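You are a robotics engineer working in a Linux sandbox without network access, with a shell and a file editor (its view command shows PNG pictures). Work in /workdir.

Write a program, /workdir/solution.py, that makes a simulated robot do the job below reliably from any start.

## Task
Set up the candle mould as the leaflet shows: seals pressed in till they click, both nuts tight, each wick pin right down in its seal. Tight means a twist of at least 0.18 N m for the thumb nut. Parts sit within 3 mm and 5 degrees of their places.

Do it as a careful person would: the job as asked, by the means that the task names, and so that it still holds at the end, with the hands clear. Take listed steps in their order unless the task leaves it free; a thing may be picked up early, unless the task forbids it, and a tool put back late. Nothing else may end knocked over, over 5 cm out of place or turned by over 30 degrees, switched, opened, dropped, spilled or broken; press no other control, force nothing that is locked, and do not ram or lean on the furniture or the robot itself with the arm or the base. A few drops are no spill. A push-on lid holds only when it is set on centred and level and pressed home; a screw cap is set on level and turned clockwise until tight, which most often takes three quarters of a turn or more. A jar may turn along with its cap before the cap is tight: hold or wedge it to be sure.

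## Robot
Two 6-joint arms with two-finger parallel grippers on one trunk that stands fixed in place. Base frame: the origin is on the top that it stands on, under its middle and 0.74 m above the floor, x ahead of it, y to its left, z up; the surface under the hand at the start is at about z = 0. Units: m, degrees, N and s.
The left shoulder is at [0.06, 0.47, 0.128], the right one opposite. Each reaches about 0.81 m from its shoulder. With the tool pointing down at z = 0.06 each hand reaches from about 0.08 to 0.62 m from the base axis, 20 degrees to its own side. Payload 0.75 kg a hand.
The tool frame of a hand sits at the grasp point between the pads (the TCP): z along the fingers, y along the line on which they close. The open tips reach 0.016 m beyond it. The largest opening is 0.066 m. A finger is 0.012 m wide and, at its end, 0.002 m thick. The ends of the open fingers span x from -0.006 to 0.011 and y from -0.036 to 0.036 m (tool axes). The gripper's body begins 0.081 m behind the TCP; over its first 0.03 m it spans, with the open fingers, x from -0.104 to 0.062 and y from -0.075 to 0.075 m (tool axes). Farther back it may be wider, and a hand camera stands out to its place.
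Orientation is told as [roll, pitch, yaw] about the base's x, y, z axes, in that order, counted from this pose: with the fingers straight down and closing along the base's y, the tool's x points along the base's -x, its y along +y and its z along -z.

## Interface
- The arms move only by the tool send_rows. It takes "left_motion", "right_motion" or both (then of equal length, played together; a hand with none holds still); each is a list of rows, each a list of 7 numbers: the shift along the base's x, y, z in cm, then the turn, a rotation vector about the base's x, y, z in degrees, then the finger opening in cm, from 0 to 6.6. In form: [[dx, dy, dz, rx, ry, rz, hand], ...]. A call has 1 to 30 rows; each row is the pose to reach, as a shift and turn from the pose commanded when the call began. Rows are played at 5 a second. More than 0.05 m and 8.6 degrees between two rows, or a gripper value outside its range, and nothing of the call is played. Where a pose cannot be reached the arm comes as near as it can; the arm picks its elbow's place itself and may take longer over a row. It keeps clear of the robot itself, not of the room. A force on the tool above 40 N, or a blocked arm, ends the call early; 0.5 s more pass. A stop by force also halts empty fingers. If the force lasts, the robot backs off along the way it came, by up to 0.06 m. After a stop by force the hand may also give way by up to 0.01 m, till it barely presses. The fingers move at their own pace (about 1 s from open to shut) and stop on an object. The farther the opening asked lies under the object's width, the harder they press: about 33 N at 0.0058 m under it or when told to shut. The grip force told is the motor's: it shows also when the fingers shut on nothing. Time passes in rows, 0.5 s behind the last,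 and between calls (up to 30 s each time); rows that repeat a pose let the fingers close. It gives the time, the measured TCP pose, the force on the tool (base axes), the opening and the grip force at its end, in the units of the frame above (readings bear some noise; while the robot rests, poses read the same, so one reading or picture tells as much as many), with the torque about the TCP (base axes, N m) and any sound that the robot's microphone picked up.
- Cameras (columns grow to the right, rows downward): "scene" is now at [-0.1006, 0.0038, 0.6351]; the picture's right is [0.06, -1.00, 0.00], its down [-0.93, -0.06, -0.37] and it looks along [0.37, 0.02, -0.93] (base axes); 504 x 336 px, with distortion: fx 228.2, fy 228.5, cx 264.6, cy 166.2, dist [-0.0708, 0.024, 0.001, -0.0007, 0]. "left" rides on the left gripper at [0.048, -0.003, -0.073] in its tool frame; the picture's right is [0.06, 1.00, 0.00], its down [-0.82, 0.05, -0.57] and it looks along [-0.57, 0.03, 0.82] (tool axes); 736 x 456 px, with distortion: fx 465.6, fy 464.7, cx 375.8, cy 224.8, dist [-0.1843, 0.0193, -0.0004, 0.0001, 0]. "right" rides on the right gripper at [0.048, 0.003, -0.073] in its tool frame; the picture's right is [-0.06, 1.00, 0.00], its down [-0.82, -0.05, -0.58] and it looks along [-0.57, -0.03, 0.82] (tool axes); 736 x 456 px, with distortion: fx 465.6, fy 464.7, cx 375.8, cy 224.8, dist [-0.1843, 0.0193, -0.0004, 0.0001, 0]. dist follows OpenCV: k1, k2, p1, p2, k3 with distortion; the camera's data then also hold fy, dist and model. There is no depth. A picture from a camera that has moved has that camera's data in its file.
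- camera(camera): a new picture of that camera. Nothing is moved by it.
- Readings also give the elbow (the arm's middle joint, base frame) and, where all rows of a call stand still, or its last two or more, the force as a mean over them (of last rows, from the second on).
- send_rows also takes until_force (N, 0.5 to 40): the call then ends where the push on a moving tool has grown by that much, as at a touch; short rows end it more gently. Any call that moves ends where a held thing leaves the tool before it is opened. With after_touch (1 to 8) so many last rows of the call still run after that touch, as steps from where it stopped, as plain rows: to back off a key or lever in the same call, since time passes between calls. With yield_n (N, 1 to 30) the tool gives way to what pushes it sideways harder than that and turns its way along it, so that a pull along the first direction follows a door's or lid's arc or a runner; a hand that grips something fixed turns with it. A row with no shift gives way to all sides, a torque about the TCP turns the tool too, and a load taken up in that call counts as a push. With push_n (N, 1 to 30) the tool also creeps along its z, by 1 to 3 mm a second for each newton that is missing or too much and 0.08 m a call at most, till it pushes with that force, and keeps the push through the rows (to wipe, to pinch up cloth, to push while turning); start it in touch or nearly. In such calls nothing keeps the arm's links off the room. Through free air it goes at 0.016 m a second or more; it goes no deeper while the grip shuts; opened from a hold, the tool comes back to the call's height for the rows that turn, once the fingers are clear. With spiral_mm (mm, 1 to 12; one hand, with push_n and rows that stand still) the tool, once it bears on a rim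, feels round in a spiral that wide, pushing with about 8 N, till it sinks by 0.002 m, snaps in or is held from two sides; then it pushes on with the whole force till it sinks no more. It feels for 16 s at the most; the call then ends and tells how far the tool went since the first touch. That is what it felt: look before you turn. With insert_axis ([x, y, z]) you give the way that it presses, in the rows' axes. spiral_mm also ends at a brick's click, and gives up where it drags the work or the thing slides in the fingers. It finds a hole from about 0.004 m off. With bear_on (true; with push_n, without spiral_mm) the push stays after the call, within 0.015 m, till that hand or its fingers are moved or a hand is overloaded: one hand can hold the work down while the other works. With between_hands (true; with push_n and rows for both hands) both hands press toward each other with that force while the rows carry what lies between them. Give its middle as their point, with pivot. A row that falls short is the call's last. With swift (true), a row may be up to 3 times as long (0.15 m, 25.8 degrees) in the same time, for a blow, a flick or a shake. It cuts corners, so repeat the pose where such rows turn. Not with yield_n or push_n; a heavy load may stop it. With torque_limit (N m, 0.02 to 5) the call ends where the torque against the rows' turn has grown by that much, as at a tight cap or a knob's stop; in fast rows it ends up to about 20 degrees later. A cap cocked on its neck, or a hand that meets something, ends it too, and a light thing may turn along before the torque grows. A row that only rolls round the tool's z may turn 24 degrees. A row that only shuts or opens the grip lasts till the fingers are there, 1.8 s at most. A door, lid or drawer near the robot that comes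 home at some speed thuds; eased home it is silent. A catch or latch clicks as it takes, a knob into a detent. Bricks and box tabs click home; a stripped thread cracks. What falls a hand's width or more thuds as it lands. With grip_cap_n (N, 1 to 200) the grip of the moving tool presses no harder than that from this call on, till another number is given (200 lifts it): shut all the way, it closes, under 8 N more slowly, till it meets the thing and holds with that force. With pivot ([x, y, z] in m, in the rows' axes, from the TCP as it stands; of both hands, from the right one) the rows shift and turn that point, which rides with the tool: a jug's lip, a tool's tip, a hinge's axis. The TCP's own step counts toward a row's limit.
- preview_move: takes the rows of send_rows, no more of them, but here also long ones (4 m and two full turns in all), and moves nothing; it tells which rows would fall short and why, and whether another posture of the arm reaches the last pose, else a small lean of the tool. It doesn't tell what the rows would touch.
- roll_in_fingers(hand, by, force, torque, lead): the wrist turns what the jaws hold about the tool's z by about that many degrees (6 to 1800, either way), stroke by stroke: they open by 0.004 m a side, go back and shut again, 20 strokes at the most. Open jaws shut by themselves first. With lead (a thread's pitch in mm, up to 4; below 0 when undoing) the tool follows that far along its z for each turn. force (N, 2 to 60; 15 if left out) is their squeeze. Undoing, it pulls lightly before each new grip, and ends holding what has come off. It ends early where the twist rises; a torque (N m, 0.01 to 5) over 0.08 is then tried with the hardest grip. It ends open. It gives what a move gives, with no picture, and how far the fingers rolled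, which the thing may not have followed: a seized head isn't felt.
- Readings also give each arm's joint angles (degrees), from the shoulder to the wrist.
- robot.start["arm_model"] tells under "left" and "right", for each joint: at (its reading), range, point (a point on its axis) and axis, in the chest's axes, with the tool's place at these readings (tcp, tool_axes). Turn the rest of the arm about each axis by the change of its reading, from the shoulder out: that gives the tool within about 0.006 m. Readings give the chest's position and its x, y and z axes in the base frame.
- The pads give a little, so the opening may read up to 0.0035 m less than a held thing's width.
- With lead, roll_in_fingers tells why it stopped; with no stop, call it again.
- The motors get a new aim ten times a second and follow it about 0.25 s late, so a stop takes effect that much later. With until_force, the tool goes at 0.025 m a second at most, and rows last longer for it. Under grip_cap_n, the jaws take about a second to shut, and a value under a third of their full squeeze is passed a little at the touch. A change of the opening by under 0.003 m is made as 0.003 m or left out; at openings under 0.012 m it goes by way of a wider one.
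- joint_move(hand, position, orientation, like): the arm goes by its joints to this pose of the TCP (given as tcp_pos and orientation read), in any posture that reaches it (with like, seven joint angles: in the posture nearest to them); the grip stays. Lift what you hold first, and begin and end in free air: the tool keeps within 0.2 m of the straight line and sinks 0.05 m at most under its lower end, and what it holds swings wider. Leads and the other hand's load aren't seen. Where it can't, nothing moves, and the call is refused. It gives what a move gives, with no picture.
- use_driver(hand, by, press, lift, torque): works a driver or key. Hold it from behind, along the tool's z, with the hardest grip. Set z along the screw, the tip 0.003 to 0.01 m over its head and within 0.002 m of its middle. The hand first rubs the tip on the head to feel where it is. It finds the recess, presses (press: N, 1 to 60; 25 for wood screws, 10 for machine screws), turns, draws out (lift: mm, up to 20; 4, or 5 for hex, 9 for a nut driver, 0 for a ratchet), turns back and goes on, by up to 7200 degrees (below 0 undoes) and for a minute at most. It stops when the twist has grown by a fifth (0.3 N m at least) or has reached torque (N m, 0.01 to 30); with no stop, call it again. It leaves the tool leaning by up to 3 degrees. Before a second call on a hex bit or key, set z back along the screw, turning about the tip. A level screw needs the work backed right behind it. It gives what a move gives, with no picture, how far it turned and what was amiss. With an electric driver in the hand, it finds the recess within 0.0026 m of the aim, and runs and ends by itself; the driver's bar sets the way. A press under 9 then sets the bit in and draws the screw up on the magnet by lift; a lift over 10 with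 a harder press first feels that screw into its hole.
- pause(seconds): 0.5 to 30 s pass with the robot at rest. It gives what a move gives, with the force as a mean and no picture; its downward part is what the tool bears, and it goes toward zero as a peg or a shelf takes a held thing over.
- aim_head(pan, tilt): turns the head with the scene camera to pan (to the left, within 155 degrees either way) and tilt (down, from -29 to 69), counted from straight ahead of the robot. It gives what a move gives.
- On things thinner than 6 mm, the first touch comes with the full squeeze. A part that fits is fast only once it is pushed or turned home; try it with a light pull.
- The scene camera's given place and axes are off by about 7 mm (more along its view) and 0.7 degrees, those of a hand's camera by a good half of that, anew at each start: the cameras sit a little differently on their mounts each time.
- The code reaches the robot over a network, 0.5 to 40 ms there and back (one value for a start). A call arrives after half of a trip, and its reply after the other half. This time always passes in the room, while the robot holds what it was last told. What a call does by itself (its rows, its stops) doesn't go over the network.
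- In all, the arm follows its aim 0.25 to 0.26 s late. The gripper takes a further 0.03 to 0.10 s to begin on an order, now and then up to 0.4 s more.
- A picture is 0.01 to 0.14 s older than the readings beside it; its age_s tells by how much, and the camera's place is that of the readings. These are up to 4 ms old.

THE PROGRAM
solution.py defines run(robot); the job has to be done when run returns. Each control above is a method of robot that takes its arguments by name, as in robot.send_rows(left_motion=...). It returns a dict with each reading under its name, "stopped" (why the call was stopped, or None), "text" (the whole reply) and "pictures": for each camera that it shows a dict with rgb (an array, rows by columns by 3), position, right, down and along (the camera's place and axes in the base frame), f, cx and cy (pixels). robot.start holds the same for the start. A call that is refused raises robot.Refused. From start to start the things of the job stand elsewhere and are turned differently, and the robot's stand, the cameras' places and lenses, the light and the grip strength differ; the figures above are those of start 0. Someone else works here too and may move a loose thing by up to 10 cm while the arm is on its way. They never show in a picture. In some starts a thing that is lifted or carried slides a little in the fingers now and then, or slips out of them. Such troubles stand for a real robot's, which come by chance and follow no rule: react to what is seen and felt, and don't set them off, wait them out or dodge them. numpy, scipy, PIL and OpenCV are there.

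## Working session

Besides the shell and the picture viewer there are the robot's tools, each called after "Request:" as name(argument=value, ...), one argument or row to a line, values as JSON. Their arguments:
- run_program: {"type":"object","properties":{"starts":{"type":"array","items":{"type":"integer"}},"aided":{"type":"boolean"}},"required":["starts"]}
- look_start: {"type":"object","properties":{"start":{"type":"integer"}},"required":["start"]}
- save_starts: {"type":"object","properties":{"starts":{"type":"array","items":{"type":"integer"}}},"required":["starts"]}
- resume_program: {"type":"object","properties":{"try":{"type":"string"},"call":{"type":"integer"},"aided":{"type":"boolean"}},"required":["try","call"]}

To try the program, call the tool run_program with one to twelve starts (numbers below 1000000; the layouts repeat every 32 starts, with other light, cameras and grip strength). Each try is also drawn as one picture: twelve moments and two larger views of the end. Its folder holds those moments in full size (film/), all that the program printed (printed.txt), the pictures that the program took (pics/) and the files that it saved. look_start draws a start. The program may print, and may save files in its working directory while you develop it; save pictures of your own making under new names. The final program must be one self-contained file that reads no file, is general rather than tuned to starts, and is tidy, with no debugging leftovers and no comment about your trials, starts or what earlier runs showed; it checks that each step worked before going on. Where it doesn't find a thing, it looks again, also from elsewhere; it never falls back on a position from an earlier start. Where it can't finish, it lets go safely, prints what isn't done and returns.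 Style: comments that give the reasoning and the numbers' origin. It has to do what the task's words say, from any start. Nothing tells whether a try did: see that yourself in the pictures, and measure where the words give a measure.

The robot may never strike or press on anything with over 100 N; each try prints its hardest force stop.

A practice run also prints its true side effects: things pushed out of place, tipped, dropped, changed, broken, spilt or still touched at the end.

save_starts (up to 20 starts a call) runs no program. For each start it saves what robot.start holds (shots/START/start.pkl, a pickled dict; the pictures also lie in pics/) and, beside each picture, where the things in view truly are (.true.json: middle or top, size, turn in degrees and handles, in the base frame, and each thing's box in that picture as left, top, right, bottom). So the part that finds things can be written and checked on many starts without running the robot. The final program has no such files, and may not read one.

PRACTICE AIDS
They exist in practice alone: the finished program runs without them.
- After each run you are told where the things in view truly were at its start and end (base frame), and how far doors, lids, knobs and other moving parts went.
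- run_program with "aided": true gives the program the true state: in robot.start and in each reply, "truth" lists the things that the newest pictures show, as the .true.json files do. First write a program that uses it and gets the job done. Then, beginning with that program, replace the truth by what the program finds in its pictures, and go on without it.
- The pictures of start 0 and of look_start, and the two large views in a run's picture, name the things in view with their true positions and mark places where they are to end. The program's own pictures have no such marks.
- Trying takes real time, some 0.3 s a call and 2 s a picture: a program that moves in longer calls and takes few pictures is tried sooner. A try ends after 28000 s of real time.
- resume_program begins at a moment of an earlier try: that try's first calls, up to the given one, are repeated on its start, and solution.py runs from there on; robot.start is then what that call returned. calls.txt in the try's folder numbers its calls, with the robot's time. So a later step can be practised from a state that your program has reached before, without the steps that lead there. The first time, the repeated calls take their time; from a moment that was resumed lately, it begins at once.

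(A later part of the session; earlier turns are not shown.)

Request:
run_program(
  starts=[1,3,6,10,13,20],
  aided=true,
)

```text
start 1: the program ran to its end; ended at 700 s after 362 calls; force stops 1, the hardest at 40 N; side effects: none; picture: runs/038_start1/film.png
truly, at the start (base frame, m): small mould tube middle [0.199, -0.081, 0.038], turned -69.0 degrees; medium mould tube middle [0.421, 0.368, 0.038], turned 117.0 degrees; large mould tube middle [0.246, 0.378, 0.038], turned 168.0 degrees; pouring pan middle [0.094, -0.236, 0.011], turned 21.0 degrees; wick bridge middle [0.3, -0.361, 0.008], turned -104.0 degrees; wick pin middle [0.436, 0.285, 0.072], turned -90.0 degrees; wick pin middle [0.436, 0.24, 0.072], turned -90.0 degrees; wick pin middle [0.436, 0.195, 0.072], turned -90.0 degrees; small seal middle [0.151, 0.151, 0.014], turned 31.0 degrees; medium seal middle [0.256, 0.213, 0.014], turned -136.0 degrees; large seal middle [0.465, 0.077, 0.014], turned 20.0 degrees; thumb nut middle [0.415, -0.085, 0.008], turned 163.0 degrees; thumb nut middle [0.498, -0.328, 0.008], turned 39.0 degrees; mould base middle [0.305, -0.03, 0.076], turned -90.0 degrees; mould leaflet middle [0.619, -0.033, 0.133], turned -91.0 degrees; grooved post middle [0.255, -0.561, 0.055], turned 90.0 degrees
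truly, at the end (base frame, m): 

small seal: no grip gets the small seal to its seat
small seal: no grip gets the small seal to its seat
small seal: no grip gets the small seal to its seat
small seal: no grip gets the small seal to its seat
FAILED small seal the small seal could not be put in
128 DROP medium tube 61 [363.48 339.31 108.04] [([0.376, 0.381, 0.02], 90)]
medium tube: staged
The medium tube has slipped out of the fingers.
155 READY medium tube lean -50 tilt 1 [309.5  -21.08  92.1 ] [([0.304, -0.023, 0.093], 179)]
   left at []
  [178] heard thud
183 DROP nut 105 [ 428.47 -274.35  136.75] []
nut: staged
The nut has slipped out of the fingers.
nut: the nut was not where it had been seen
214 READY nut lean 0 tilt 0 [ 309.79 -125.51  176.08] []
   left at []
  [240] heard thud, thud
245 DROP pin 112 [334.83 289.49 135.61] []
pin: staged
The pin has slipped out of the fingers.
pin: no grip gets the pin to its seat
pin: no grip gets the pin to its seat
pin: no grip gets the pin to its seat
pin: no grip gets the pin to its seat
pin: no grip gets the pin to its seat
pin: no grip gets the pin to its seat
pin: no grip gets the pin to its seat
pin: no grip gets the pin to its seat
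pin: no grip gets the pin to its seat
pin: no grip gets the pin to its seat
pin: no grip gets the pin to its seat
pin: no grip gets the pin to its seat
pin: no grip gets the pin to its seat
pin: no grip gets the pin to its seat
pin: no grip gets the pin to its seat
pin: no grip gets the pin to its seat
pin: no grip gets the pin to its seat
pin: no grip gets the pin to its seat
pin: no grip gets the pin to its seat
pin: no grip gets the pin to its seat
pin: no grip gets the pin to its seat
pin: no grip gets the pin to its seat
pin: no grip gets the pin to its seat
pin: no grip gets the pin to its seat
FAILED pin the pin could not be put in
  [263] heard thud
268 DROP large seal 102 [363.46 306.37 141.82] []
large seal: staged
The large seal has slipped out of the fingers.
289 READY large seal lean -50 tilt 1 [309.3  -74.99  44.37] []
  [295] stopped in row 6 (left hand): the force on the tool passed its limit at 40 N (the readings are from after the stop); the commanded pose is now the mea
large seal: the left arm was stopped
302 READY large seal lean -50 tilt 1 [312.84 -78.54  50.72] []
   left at []
  [326] heard thud
331 DROP nut 109 [438.59 -82.41 149.01] []
nut: staged
The nut has slipped out of the fingers.
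351 READY nut lean 0 tilt 4 [ 309.27 -126.91  167.38] []
   left at []
real 1172 cpu 127 calls 363

start 3: the program ran to its end; ended at 936 s after 469 calls; force stops 0; side effects: mould nut is still touched; picture: runs/038_start3/film.png
truly, at the start (base frame, m): small mould tube middle [0.186, -0.037, 0.038], turned 42.0 degrees; medium mould tube middle [0.362, 0.322, 0.038], turned -71.0 degrees; large mould tube middle [0.504, 0.338, 0.038], turned -180.0 degrees; pouring pan middle [0.093, -0.201, 0.011], turned -63.0 degrees; wick bridge middle [0.332, -0.279, 0.008], turned -75.0 degrees; wick pin middle [0.436, 0.284, 0.072], turned -90.0 degrees; wick pin middle [0.436, 0.24, 0.072], turned -90.0 degrees; wick pin middle [0.436, 0.194, 0.072], turned -90.0 degrees; small seal middle [0.366, 0.173, 0.014], turned -88.0 degrees; medium seal middle [0.278, 0.397, 0.014], turned 4.0 degrees; large seal middle [0.257, 0.154, 0.014], turned 137.0 degrees; thumb nut middle [0.432, -0.175, 0.008], turned 72.0 degrees; thumb nut middle [0.407, -0.365, 0.008], turned -162.0 degrees; mould base middle [0.305, -0.03, 0.076], turned -90.0 degrees; mould leaflet middle [0.604, 0.032, 0.133], turned -89.0 degrees
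truly, at the end (base frame, m): small mould tube middle [0.186, -0.037, 0.038], turned 42.0 degrees; medium mould tube middle [0.4, -0.029, 0.038], turned 111.0 degrees; large mould tube middle [0.504, 0.338, 0.038], turned -180.0 degrees; pouring pan middle [0.093, -0.201, 0.011], turned -63.0 degrees; wick bridge middle [0.332, -0.279, 0.008], turned -75.0 degrees; wick pin middle [0.436, 0.284, 0.072], turned -90.0 degrees; wick pin middle [0.038, 0.163, 0.005], turned -166.0 degrees; wick pin middle [0.436, 0.194, 0.072], turned -90.0 degrees; small seal middle [0.401, 0.042, 0.014], turned 77.0 degrees; medium seal middle [0.278, 0.397, 0.014], turned 4.0 degrees; large seal middle [0.296, 0.144, 0.024], turned 95.0 degrees; thumb nut middle [0.401, -0.134, 0.008], turned -45.0 degrees; thumb nut middle [0.303, -0.128, 0.172], turned -116.0 degrees; mould base middle [0.305, -0.03, 0.076], turned -90.0 degrees; mould leaflet middle [0.604, 0.032, 0.133], turned -89.0 degrees
 grip gets the pin to its seat
pin: no grip gets the pin to its seat
pin: no grip gets the pin to its seat
pin: no grip gets the pin to its seat
pin: no grip gets the pin to its seat
pin: no grip gets the pin to its seat
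pin: no grip gets the pin to its seat
pin: no grip gets the pin to its seat
pin: no grip gets the pin to its seat
pin: no grip gets the pin to its seat
pin: no grip gets the pin to its seat
pin: no grip gets the pin to its seat
pin: no grip gets the pin to its seat
pin: no grip gets the pin to its seat
pin: no grip gets the pin to its seat
pin: no grip gets the pin to its seat
pin: no grip gets the pin to its seat
pin: no grip gets the pin to its seat
pin: no grip gets the pin to its seat
pin: no grip gets the pin to its seat
FAILED pin the pin could not be put in
  [308] heard thud
313 DROP large seal 108 [310.33 152.42 132.2 ] [([0.343, 0.189, 0.014], 180)]
large seal: staged
The large seal has slipped out of the fingers.
large seal: no grip gets the large seal to its seat
large seal: no grip gets the large seal to its seat
large seal: no grip gets the large seal to its seat
large seal: no grip gets the large seal to its seat
large seal: no grip gets the large seal to its seat
large seal: no grip gets the large seal to its seat
large seal: no grip gets the large seal to its seat
large seal: no grip gets the large seal to its seat
large seal: no grip gets the large seal to its seat
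large seal: no grip gets the large seal to its seat
large seal: no grip gets the large seal to its seat
large seal: no grip gets the large seal to its seat
large seal: no grip gets the large seal to its seat
large seal: no grip gets the large seal to its seat
large seal: no grip gets the large seal to its seat
large seal: no grip gets the large seal to its seat
large seal: no grip gets the large seal to its seat
large seal: no grip gets the large seal to its seat
large seal: no grip gets the large seal to its seat
large seal: no grip gets the large seal to its seat
large seal: no grip gets the large seal to its seat
large seal: no grip gets the large seal to its seat
large seal: no grip gets the large seal to its seat
FAILED large seal the large seal could not be put in
  [402] heard thud
407 DROP nut 86 [ 410.11 -221.92  135.97] [([0.401, -0.134, 0.008], 0)]
nut: staged
The nut has slipped out of the fingers.
469 READY nut lean 0 tilt 1 [ 305.87 -130.06  172.98] [([0.303, -0.128, 0.173], 0)]
   left at [([0.303, -0.128, 0.173], 0)]
real 1589 cpu 245 calls 470

start 6: the program ran to its end; ended at 841 s after 491 calls; force stops 0; side effects: none; picture: runs/038_start6/film.png
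truly, at the start (base frame, m): small mould tube middle [0.2, 0.126, 0.038], turned -82.0 degrees; medium mould tube middle [0.361, 0.348, 0.038], turned 1.0 degrees; large mould tube middle [0.289, 0.305, 0.038], turned -176.0 degrees; pouring pan middle [0.428, -0.055, 0.011], turned 96.0 degrees; wick bridge middle [0.275, -0.308, 0.008], turned -89.0 degrees; wick pin middle [0.436, 0.285, 0.072], turned -90.0 degrees; wick pin middle [0.436, 0.24, 0.072], turned -90.0 degrees; wick pin middle [0.436, 0.195, 0.072], turned -90.0 degrees; small seal middle [0.168, 0.193, 0.014], turned 128.0 degrees; medium seal middle [0.218, 0.397, 0.014], turned 105.0 degrees; large seal middle [0.353, 0.165, 0.014], turned -53.0 degrees; thumb nut middle [0.351, -0.274, 0.008], turned -27.0 degrees; thumb nut middle [0.412, -0.275, 0.008], turned 171.0 degrees; mould base middle [0.305, -0.03, 0.076], turned -90.0 degrees; mould leaflet middle [0.595, -0.023, 0.133], turned -92.0 degrees
truly, at the end (base frame, m): small mould tube middle [0.2, 0.126, 0.038], turned -82.0 degrees; medium mould tube middle [0.2, -0.033, 0.038], turned 82.0 degrees; large mould tube middle [0.289, 0.305, 0.038], turned -176.0 degrees; pouring pan middle [0.428, -0.055, 0.011], turned 96.0 degrees; wick bridge middle [0.275, -0.308, 0.008], turned -89.0 degrees; wick pin middle [0.436, 0.285, 0.072], turned -90.0 degrees; wick pin middle [0.436, 0.24, 0.072], turned -90.0 degrees; wick pin middle [0.436, 0.195, 0.072], turned -90.0 degrees; small seal middle [0.199, 0.037, 0.014], turned -87.0 degrees; medium seal middle [0.218, 0.397, 0.014], turned 105.0 degrees; large seal middle [0.199, -0.136, 0.014], turned -150.0 degrees; thumb nut middle [0.339, -0.206, 0.008], turned -132.0 degrees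; thumb nut middle [0.194, -0.243, 0.014], turned 0.0 degrees; mould base middle [0.305, -0.03, 0.076], turned -90.0 degrees; mould leaflet middle [0.595, -0.023, 0.133], turned -92.0 degrees; amber pane middle [0.385, -0.56, 0.044], turned 0.0 degrees
was stopped
The nut has slipped out of the fingers.
  [245] heard thud
250 DROP nut 93 [ 193.98 -196.25  159.99] [([0.123, -0.08, 0.008], 180)]
nut: staged
The nut has slipped out of the fingers.
nut: no grip gets the nut to its seat
nut: no grip gets the nut to its seat
nut: no grip gets the nut to its seat
nut: no grip gets the nut to its seat
nut: no grip gets the nut to its seat
nut: no grip gets the nut to its seat
nut: no grip gets the nut to its seat
nut: no grip gets the nut to its seat
nut: no grip gets the nut to its seat
nut: no grip gets the nut to its seat
nut: no grip gets the nut to its seat
nut: no grip gets the nut to its seat
nut: no grip gets the nut to its seat
nut: no grip gets the nut to its seat
nut: no grip gets the nut to its seat
nut: no grip gets the nut to its seat
nut: no grip gets the nut to its seat
nut: no grip gets the nut to its seat
nut: no grip gets the nut to its seat
nut: no grip gets the nut to its seat
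nut: no grip gets the nut to its seat
nut: no grip gets the nut to its seat
FAILED nut the nut could not be put in
pin: no grip gets the pin to its seat
pin: no grip gets the pin to its seat
pin: no grip gets the pin to its seat
pin: no grip gets the pin to its seat
pin: no grip gets the pin to its seat
pin: no grip gets the pin to its seat
pin: no grip gets the pin to its seat
pin: no grip gets the pin to its seat
pin: no grip gets the pin to its seat
pin: no grip gets the pin to its seat
pin: no grip gets the pin to its seat
pin: no grip gets the pin to its seat
pin: no grip gets the pin to its seat
pin: no grip gets the pin to its seat
pin: no grip gets the pin to its seat
pin: no grip gets the pin to its seat
pin: no grip gets the pin to its seat
pin: no grip gets the pin to its seat
pin: no grip gets the pin to its seat
pin: no grip gets the pin to its seat
pin: no grip gets the pin to its seat
pin: no grip gets the pin to its seat
pin: no grip gets the pin to its seat
pin: no grip gets the pin to its seat
pin: no grip gets the pin to its seat
FAILED pin the pin could not be put in
no drop pose
411 READY large seal lean 20 tilt 1 [299.19 -75.78  45.5 ] [([0.304, -0.078, 0.046], 0)]
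   left at [([0.199, -0.136, 0.014], 0)]
  [435] heard thud
440 DROP nut 93 [ 344.12 -286.41  108.09] [([0.357, -0.297, 0.014], 90)]
nut: staged
The nut has slipped out of the fingers.
480 READY nut lean 0 tilt 1 [ 300.43 -125.18  173.99] [([0.306, -0.127, 0.174], 0)]
   left at [([0.339, -0.206, 0.008], 0)]
real 1499 cpu 232 calls 492

start 10: the program ran to its end; ended at 798 s after 499 calls; force stops 0; side effects: none; picture: runs/038_start10/film.png
truly, at the start (base frame, m): small mould tube middle [0.325, 0.203, 0.038], turned 152.0 degrees; medium mould tube middle [0.538, 0.23, 0.038], turned 60.0 degrees; large mould tube middle [0.389, 0.343, 0.038], turned 44.0 degrees; pouring pan middle [0.1, -0.214, 0.011], turned 111.0 degrees; wick bridge middle [0.355, -0.297, 0.008], turned -82.0 degrees; wick pin middle [0.436, 0.284, 0.072], turned -90.0 degrees; wick pin middle [0.436, 0.24, 0.072], turned -90.0 degrees; wick pin middle [0.436, 0.194, 0.072], turned -90.0 degrees; small seal middle [0.13, 0.213, 0.014], turned 91.0 degrees; medium seal middle [0.17, 0.321, 0.014], turned 173.0 degrees; large seal middle [0.108, -0.026, 0.014], turned -67.0 degrees; thumb nut middle [0.453, -0.209, 0.008], turned -176.0 degrees; thumb nut middle [0.426, -0.304, 0.008], turned 68.0 degrees; mould base middle [0.305, -0.03, 0.076], turned -90.0 degrees; mould leaflet middle [0.59, -0.07, 0.133], turned -90.0 degrees
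truly, at the end (base frame, m): small mould tube middle [0.325, 0.203, 0.038], turned 152.0 degrees; medium mould tube middle [0.211, 0.221, 0.02], turned 146.0 degrees; large mould tube middle [0.395, 0.344, 0.038], turned 41.0 degrees; pouring pan middle [0.1, -0.214, 0.011], turned 111.0 degrees; wick bridge middle [0.355, -0.297, 0.008], turned -82.0 degrees; wick pin middle [0.197, -0.118, 0.005], turned 3.0 degrees; wick pin middle [0.436, 0.24, 0.072], turned -90.0 degrees; wick pin middle [0.436, 0.194, 0.072], turned -90.0 degrees; small seal middle [0.199, 0.006, 0.014], turned -20.0 degrees; medium seal middle [0.17, 0.321, 0.014], turned 173.0 degrees; large seal middle [0.124, 0.112, 0.014], turned -81.0 degrees; thumb nut middle [0.269, -0.203, 0.008], turned 70.0 degrees; thumb nut middle [0.408, -0.132, 0.008], turned -34.0 degrees; mould base middle [0.305, -0.03, 0.076], turned -90.0 degrees; mould leaflet middle [0.59, -0.07, 0.133], turned -90.0 degrees; amber pane middle [0.385, -0.56, 0.044], turned 0.0 degrees
medium tube has slipped out of the fingers.
medium tube: no grip gets the medium tube to its seat
medium tube: no grip gets the medium tube to its seat
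medium tube: no grip gets the medium tube to its seat
medium tube: no grip gets the medium tube to its seat
medium tube: no grip gets the medium tube to its seat
medium tube: no grip gets the medium tube to its seat
medium tube: no grip gets the medium tube to its seat
medium tube: no grip gets the medium tube to its seat
medium tube: no grip gets the medium tube to its seat
medium tube: no grip gets the medium tube to its seat
medium tube: no grip gets the medium tube to its seat
medium tube: no grip gets the medium tube to its seat
medium tube: no grip gets the medium tube to its seat
medium tube: no grip gets the medium tube to its seat
medium tube: no grip gets the medium tube to its seat
medium tube: no grip gets the medium tube to its seat
medium tube: no grip gets the medium tube to its seat
medium tube: no grip gets the medium tube to its seat
medium tube: no grip gets the medium tube to its seat
medium tube: no grip gets the medium tube to its seat
medium tube: no grip gets the medium tube to its seat
medium tube: no grip gets the medium tube to its seat
medium tube: no grip gets the medium tube to its seat
medium tube: no grip gets the medium tube to its seat
FAILED medium tube the medium tube could not be put in
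  [252] heard thud
257 DROP nut 84 [ 232.35 -270.97  122.01] [([0.262, -0.326, 0.008], 0)]
nut: staged
The nut has slipped out of the fingers.
276 READY nut lean 0 tilt 0 [ 301.94 -129.85  173.24] [([0.306, -0.127, 0.173], 0)]
   left at [([0.269, -0.203, 0.008], 0)]
  [302] heard thud
307 DROP pin 73 [176.16 103.46 156.58] [([0.112, 0.03, 0.005], 87)]
pin: staged
The pin has slipped out of the fingers.
328 READY pin lean -65 tilt 0 [288.99 -24.27 218.69] [([0.293, -0.023, 0.218], 1)]
   left at [([0.197, -0.118, 0.005], 87)]
358 DROP large seal 105 [ 259.56 -280.22   95.54] [([0.283, -0.282, 0.014], 180)]
large seal: staged
The large seal has slipped out of the fingers.
407 READY large seal lean 60 tilt 1 [301.3  -79.97  46.21] [([0.306, -0.08, 0.046], 4)]
   left at [([0.124, 0.112, 0.014], 0)]
  [449] heard thud
454 DROP nut 90 [ 261.17 -297.68  129.69] [([0.258, -0.287, 0.014], 90)]
nut: staged
The nut has slipped out of the fingers.
491 READY nut lean 0 tilt 0 [ 301.56 -130.56  174.5 ] [([0.305, -0.128, 0.175], 0)]
   left at [([0.408, -0.132, 0.008], 0)]
real 1390 cpu 146 calls 500

start 13: the program ran to its end; ended at 827 s after 408 calls; force stops 0; side effects: none; picture: runs/038_start13/film.png
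truly, at the start (base frame, m): small mould tube middle [0.152, 0.054, 0.038], turned -121.0 degrees; medium mould tube middle [0.21, 0.119, 0.038], turned -154.0 degrees; large mould tube middle [0.114, 0.238, 0.038], turned -69.0 degrees; pouring pan middle [0.111, -0.202, 0.011], turned 120.0 degrees; wick bridge middle [0.319, -0.309, 0.008], turned -114.0 degrees; wick pin middle [0.436, 0.285, 0.072], turned -90.0 degrees; wick pin middle [0.436, 0.24, 0.072], turned -90.0 degrees; wick pin middle [0.436, 0.195, 0.072], turned -90.0 degrees; small seal middle [0.405, 0.099, 0.014], turned -86.0 degrees; medium seal middle [0.368, 0.306, 0.014], turned 61.0 degrees; large seal middle [0.361, 0.162, 0.014], turned 81.0 degrees; thumb nut middle [0.395, -0.027, 0.008], turned -110.0 degrees; thumb nut middle [0.414, -0.17, 0.008], turned -169.0 degrees; mould base middle [0.305, -0.03, 0.076], turned -90.0 degrees; mould leaflet middle [0.589, 0.052, 0.133], turned -91.0 degrees
truly, at the end (base frame, m): small mould tube middle [0.152, 0.054, 0.038], turned -121.0 degrees; medium mould tube middle [0.407, 0.04, 0.038], turned -11.0 degrees; large mould tube middle [0.114, 0.238, 0.038], turned -69.0 degrees; pouring pan middle [0.111, -0.202, 0.011], turned 120.0 degrees; wick bridge middle [0.319, -0.309, 0.008], turned -114.0 degrees; wick pin middle [0.26, 0.163, 0.005], turned -31.0 degrees; small seal middle [0.198, -0.028, 0.014], turned 48.0 degrees; medium seal middle [0.368, 0.306, 0.014], turned 61.0 degrees; large seal middle [0.197, -0.136, 0.014], turned -63.0 degrees; thumb nut middle [0.337, 0.146, 0.008], turned 22.0 degrees; thumb nut middle [0.268, -0.205, 0.008], turned 56.0 degrees; mould base middle [0.305, -0.03, 0.076], turned -90.0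 degrees; mould leaflet middle [0.589, 0.052, 0.133], turned -91.0 degrees; grooved post middle [0.255, -0.561, 0.055], turned 90.0 degrees; grooved post middle [0.255, -0.607, 0.055], turned 90.0 degrees; amber pane middle [0.385, -0.56, 0.044], turned 0.0 degrees
87 DROP small seal 70 [213.84 215.25  60.57] [([0.175, 0.21, 0.014], 0)]
small seal: staged
The small seal has slipped out of the fingers.
108 READY small seal lean -20 tilt 1 [302.93  27.65  47.48] [([0.305, 0.029, 0.047], 1)]
   left at [([0.198, -0.028, 0.014], 0)]
139 DROP medium tube 81 [236.75 227.22 104.09] [([0.237, 0.211, 0.02], 90)]
medium tube: staged
The medium tube has slipped out of the fingers.
161 READY medium tube lean -40 tilt 0 [301.48 -23.49  93.22] [([0.303, -0.022, 0.093], 0)]
   left at [([0.407, 0.04, 0.038], 0)]
  [184] heard thud
189 DROP nut 92 [ 433.62 -220.39  140.69] [([0.43, -0.21, 0.014], 90)]
nut: staged
The nut has slipped out of the fingers.
228 READY nut lean 0 tilt 1 [ 302.39 -128.13  174.28] [([0.305, -0.127, 0.174], 0)]
   left at [([0.268, -0.205, 0.008], 0)]
  [255] heard thud
260 DROP pin 95 [218.34 268.93 129.29] [([0.242, 0.181, 0.005], 87)]
pin: staged
The pin has slipped out of the fingers.
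281 READY pin lean -65 tilt 1 [291.68 -24.77 217.62] [([0.293, -0.024, 0.217], 1)]
   left at [([0.26, 0.163, 0.005], 87)]
  [303] heard thud
308 DROP large seal 101 [211.56 324.21 155.04] [([0.213, 0.441, 0.014], 0)]
large seal: staged
The large seal has slipped out of the fingers.
331 READY large seal lean -30 tilt 0 [298.53 -78.38  47.01] [([0.3, -0.077, 0.047], 1)]
   left at [([0.197, -0.136, 0.014], 0)]
379 DROP nut 92 [278.36 325.08  87.29] [([0.26, 0.303, 0.008], 0)]
nut: staged
The nut has slipped out of the fingers.
400 READY nut lean 0 tilt 0 [302.33  67.66 181.94] [([0.305, 0.069, 0.182], 0)]
   left at [([0.337, 0.146, 0.008], 0)]
real 1367 cpu 150 calls 409

start 20: the program ran to its end; ended at 1011 s after 488 calls; force stops 0; side effects: mould nut was dropped, not set down; mould seal large was dropped, not set down; picture: runs/038_start20/film.png
truly, at the start (base frame, m): small mould tube middle [0.18, -0.104, 0.038], turned 65.0 degrees; medium mould tube middle [0.517, 0.297, 0.038], turned -65.0 degrees; large mould tube middle [0.127, 0.263, 0.038], turned 81.0 degrees; pouring pan middle [0.174, -0.274, 0.011], turned 103.0 degrees; wick bridge middle [0.317, -0.297, 0.008], turned -66.0 degrees; wick pin middle [0.436, 0.285, 0.072], turned -90.0 degrees; wick pin middle [0.436, 0.24, 0.072], turned -90.0 degrees; wick pin middle [0.436, 0.195, 0.072], turned -90.0 degrees; small seal middle [0.35, 0.294, 0.014], turned -113.0 degrees; medium seal middle [0.239, 0.359, 0.014], turned -125.0 degrees; large seal middle [0.282, 0.197, 0.014], turned 105.0 degrees; thumb nut middle [0.397, -0.059, 0.008], turned -20.0 degrees; thumb nut middle [0.413, -0.317, 0.008], turned -3.0 degrees; mould base middle [0.305, -0.03,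 0.076], turned -90.0 degrees; mould leaflet middle [0.587, -0.016, 0.133], turned -86.0 degrees; grooved post middle [0.255, -0.561, 0.055], turned 90.0 degrees
truly, at the end (base frame, m): small mould tube middle [0.18, -0.104, 0.038], turned 65.0 degrees; medium mould tube middle [0.231, 0.235, 0.02], turned 136.0 degrees; large mould tube middle [0.127, 0.263, 0.038], turned 81.0 degrees; pouring pan middle [0.174, -0.274, 0.011], turned 103.0 degrees; wick bridge middle [0.317, -0.297, 0.008], turned -66.0 degrees; wick pin middle [0.436, 0.285, 0.072], turned -90.0 degrees; wick pin middle [0.272, 0.282, 0.005], turned 110.0 degrees; wick pin middle [0.436, 0.195, 0.072], turned -90.0 degrees; small seal middle [0.4, 0.039, 0.014], turned 63.0 degrees; medium seal middle [0.239, 0.359, 0.014], turned -125.0 degrees; large seal middle [0.464, 0.129, 0.024], turned 126.0 degrees; thumb nut middle [0.296, -0.468, 0.008], turned -67.0 degrees; thumb nut middle [0.413, -0.317, 0.008], turned -3.0 degrees; grooved post middle [0.255, -0.561, 0.055], turned 90.0 degrees; grooved post middle [0.255, -0.607, 0.055], turned 90.0 degrees; amber pane middle [0.385, -0.56, 0.044], turned 0.0 degrees
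 0.008], 180)]
nut: staged
The nut has slipped out of the fingers.
273 READY nut lean 0 tilt 1 [ 307.59 -125.73  169.52] [([0.305, -0.127, 0.17], 1)]
   left at [([0.305, -0.127, 0.17], 1)]
  [293] heard thud
298 DROP pin 95 [334.32 326.85 128.02] [([0.436, 0.285, 0.072], 1)]
pin: staged
The pin has slipped out of the fingers.
pin: no grip gets the pin to its seat
pin: no grip gets the pin to its seat
pin: no grip gets the pin to its seat
pin: no grip gets the pin to its seat
pin: no grip gets the pin to its seat
pin: no grip gets the pin to its seat
pin: no grip gets the pin to its seat
pin: no grip gets the pin to its seat
pin: no grip gets the pin to its seat
pin: no grip gets the pin to its seat
pin: no grip gets the pin to its seat
pin: no grip gets the pin to its seat
pin: no grip gets the pin to its seat
pin: no grip gets the pin to its seat
pin: no grip gets the pin to its seat
pin: no grip gets the pin to its seat
pin: no grip gets the pin to its seat
pin: no grip gets the pin to its seat
pin: no grip gets the pin to its seat
pin: no grip gets the pin to its seat
pin: no grip gets the pin to its seat
pin: no grip gets the pin to its seat
pin: no grip gets the pin to its seat
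pin: no grip gets the pin to its seat
FAILED pin the pin could not be put in
  [424] heard thud
440 DROP large seal 128 [270.46 247.23 146.63] [([0.464, 0.129, 0.024], 109)]
large seal: staged
The large seal has slipped out of the fingers.
FAILED large seal not found: large seal
nut: no grip gets the nut to its seat
nut: no grip gets the nut to its seat
nut: no grip gets the nut to its seat
nut: no grip gets the nut to its seat
nut: no grip gets the nut to its seat
nut: no grip gets the nut to its seat
nut: no grip gets the nut to its seat
nut: no grip gets the nut to its seat
nut: no grip gets the nut to its seat
nut: no grip gets the nut to its seat
nut: no grip gets the nut to its seat
nut: no grip gets the nut to its seat
nut: no grip gets the nut to its seat
nut: no grip gets the nut to its seat
nut: no grip gets the nut to its seat
nut: no grip gets the nut to its seat
nut: no grip gets the nut to its seat
nut: no grip gets the nut to its seat
nut: no grip gets the nut to its seat
nut: no grip gets the nut to its seat
nut: no grip gets the nut to its seat
nut: no grip gets the nut to its seat
nut: no grip gets the nut to its seat
nut: no grip gets the nut to its seat
nut: no grip gets the nut to its seat
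FAILED nut the nut could not be put in
real 1674 cpu 343 calls 489
```

```bash
cd /workdir; ls; wc -l src/*.py; ls dev; ls runs 2>/dev/null | tail; cat build.py
```

```text
build.py
dev
mont.py
pics
runs
sheet.py
shots
solution.py
src
src_old1
src_old2
src_old3
src_old4
src_old5
src_old6
src_old7
src_old8
start0
v
   190 src/m1_math.py
   296 src/m2_shapes.py
   245 src/m3_arm.py
   102 src/m4_plan.py
   325 src/m5_see.py
   110 src/m6_eyes.py
   141 src/m7_search.py
   313 src/m8_bench.py
   633 src/m9_job.py
  2355 total
aid.py
an.py
c1.py
c2.py
c3.py
c4.py
c5.py
c6.py
cal020.pkl
cal3.pkl
calib.pkl
chk.py
chk2.py
d1.py
devtail.py
dr.py
ds.py
e1.py
e2.py
e3.py
e30.py
e31.py
e32.py
e33.py
ed.py
explib.py
feas.py
fing0.py
fing1.py
fitbase.py
fiterr.py
fo.py
fp.py
fric.py
fric2.py
fs.py
ft.py
geo1.py
h1.py
h2.py
h3.py
h4.py
hull.py
kfit.py
kin.py
lagfit.py
lib.py
mk.py
ms.py
mv.py
nc.py
nc2.py
nc3.py
nm.py
nu.py
nv.py
o1.py
off.py
p1.py
p1a.txt
p1b.txt
p2.py
plot.py
probe.pkl
probe.py
probe2.py
probe3.py
r1.py
r2.py
r3.py
r4.py
r5.py
r6.py
r7.py
r8.py
rs.py
s1.py
s2.py
s3.py
s4.py
s5.py
s6.py
s7.py
s8.py
s9.py
sights.pkl
sl.py
so.py
st.py
state.pkl
t.py
t1.py
t2.py
t3.py
t4.py
t4b.py
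t5.py
t6.py
tr.py
truth.pkl
vis0.py
wu.py
x1.py
x10.py
x11.py
x12.py
x13.py
x14.py
x15.py
x16.py
x2.py
x3.py
x4.py
x5.py
x6.py
x7.py
x8.py
x9.py
037_start13
037_start20
037_start3
037_start6
038_start1
038_start10
038_start13
038_start20
038_start3
038_start6
import sys,glob,re
src='\n\n'.join(open(f).read() for f in sorted(glob.glob('/workdir/src/m*.py')))
if sys.argv[1]=='final':
    src='\n'.join(l for l in src.split('\n') if not l.endswith('# DEV'))
else:
    src='import os\nos.environ["OPENBLAS_NUM_THREADS"]="1"\n'+src+'\nmain=globals().get("run")\n'+open('/workdir/dev/devtail.py').read()+''.join(open('/workdir/dev/'+f).read() for f in sys.argv[2:])
open('/workdir/solution.py','w').write(src); compile(src,'solution.py','exec'); print(len(src.split('\n')),'lines')
```

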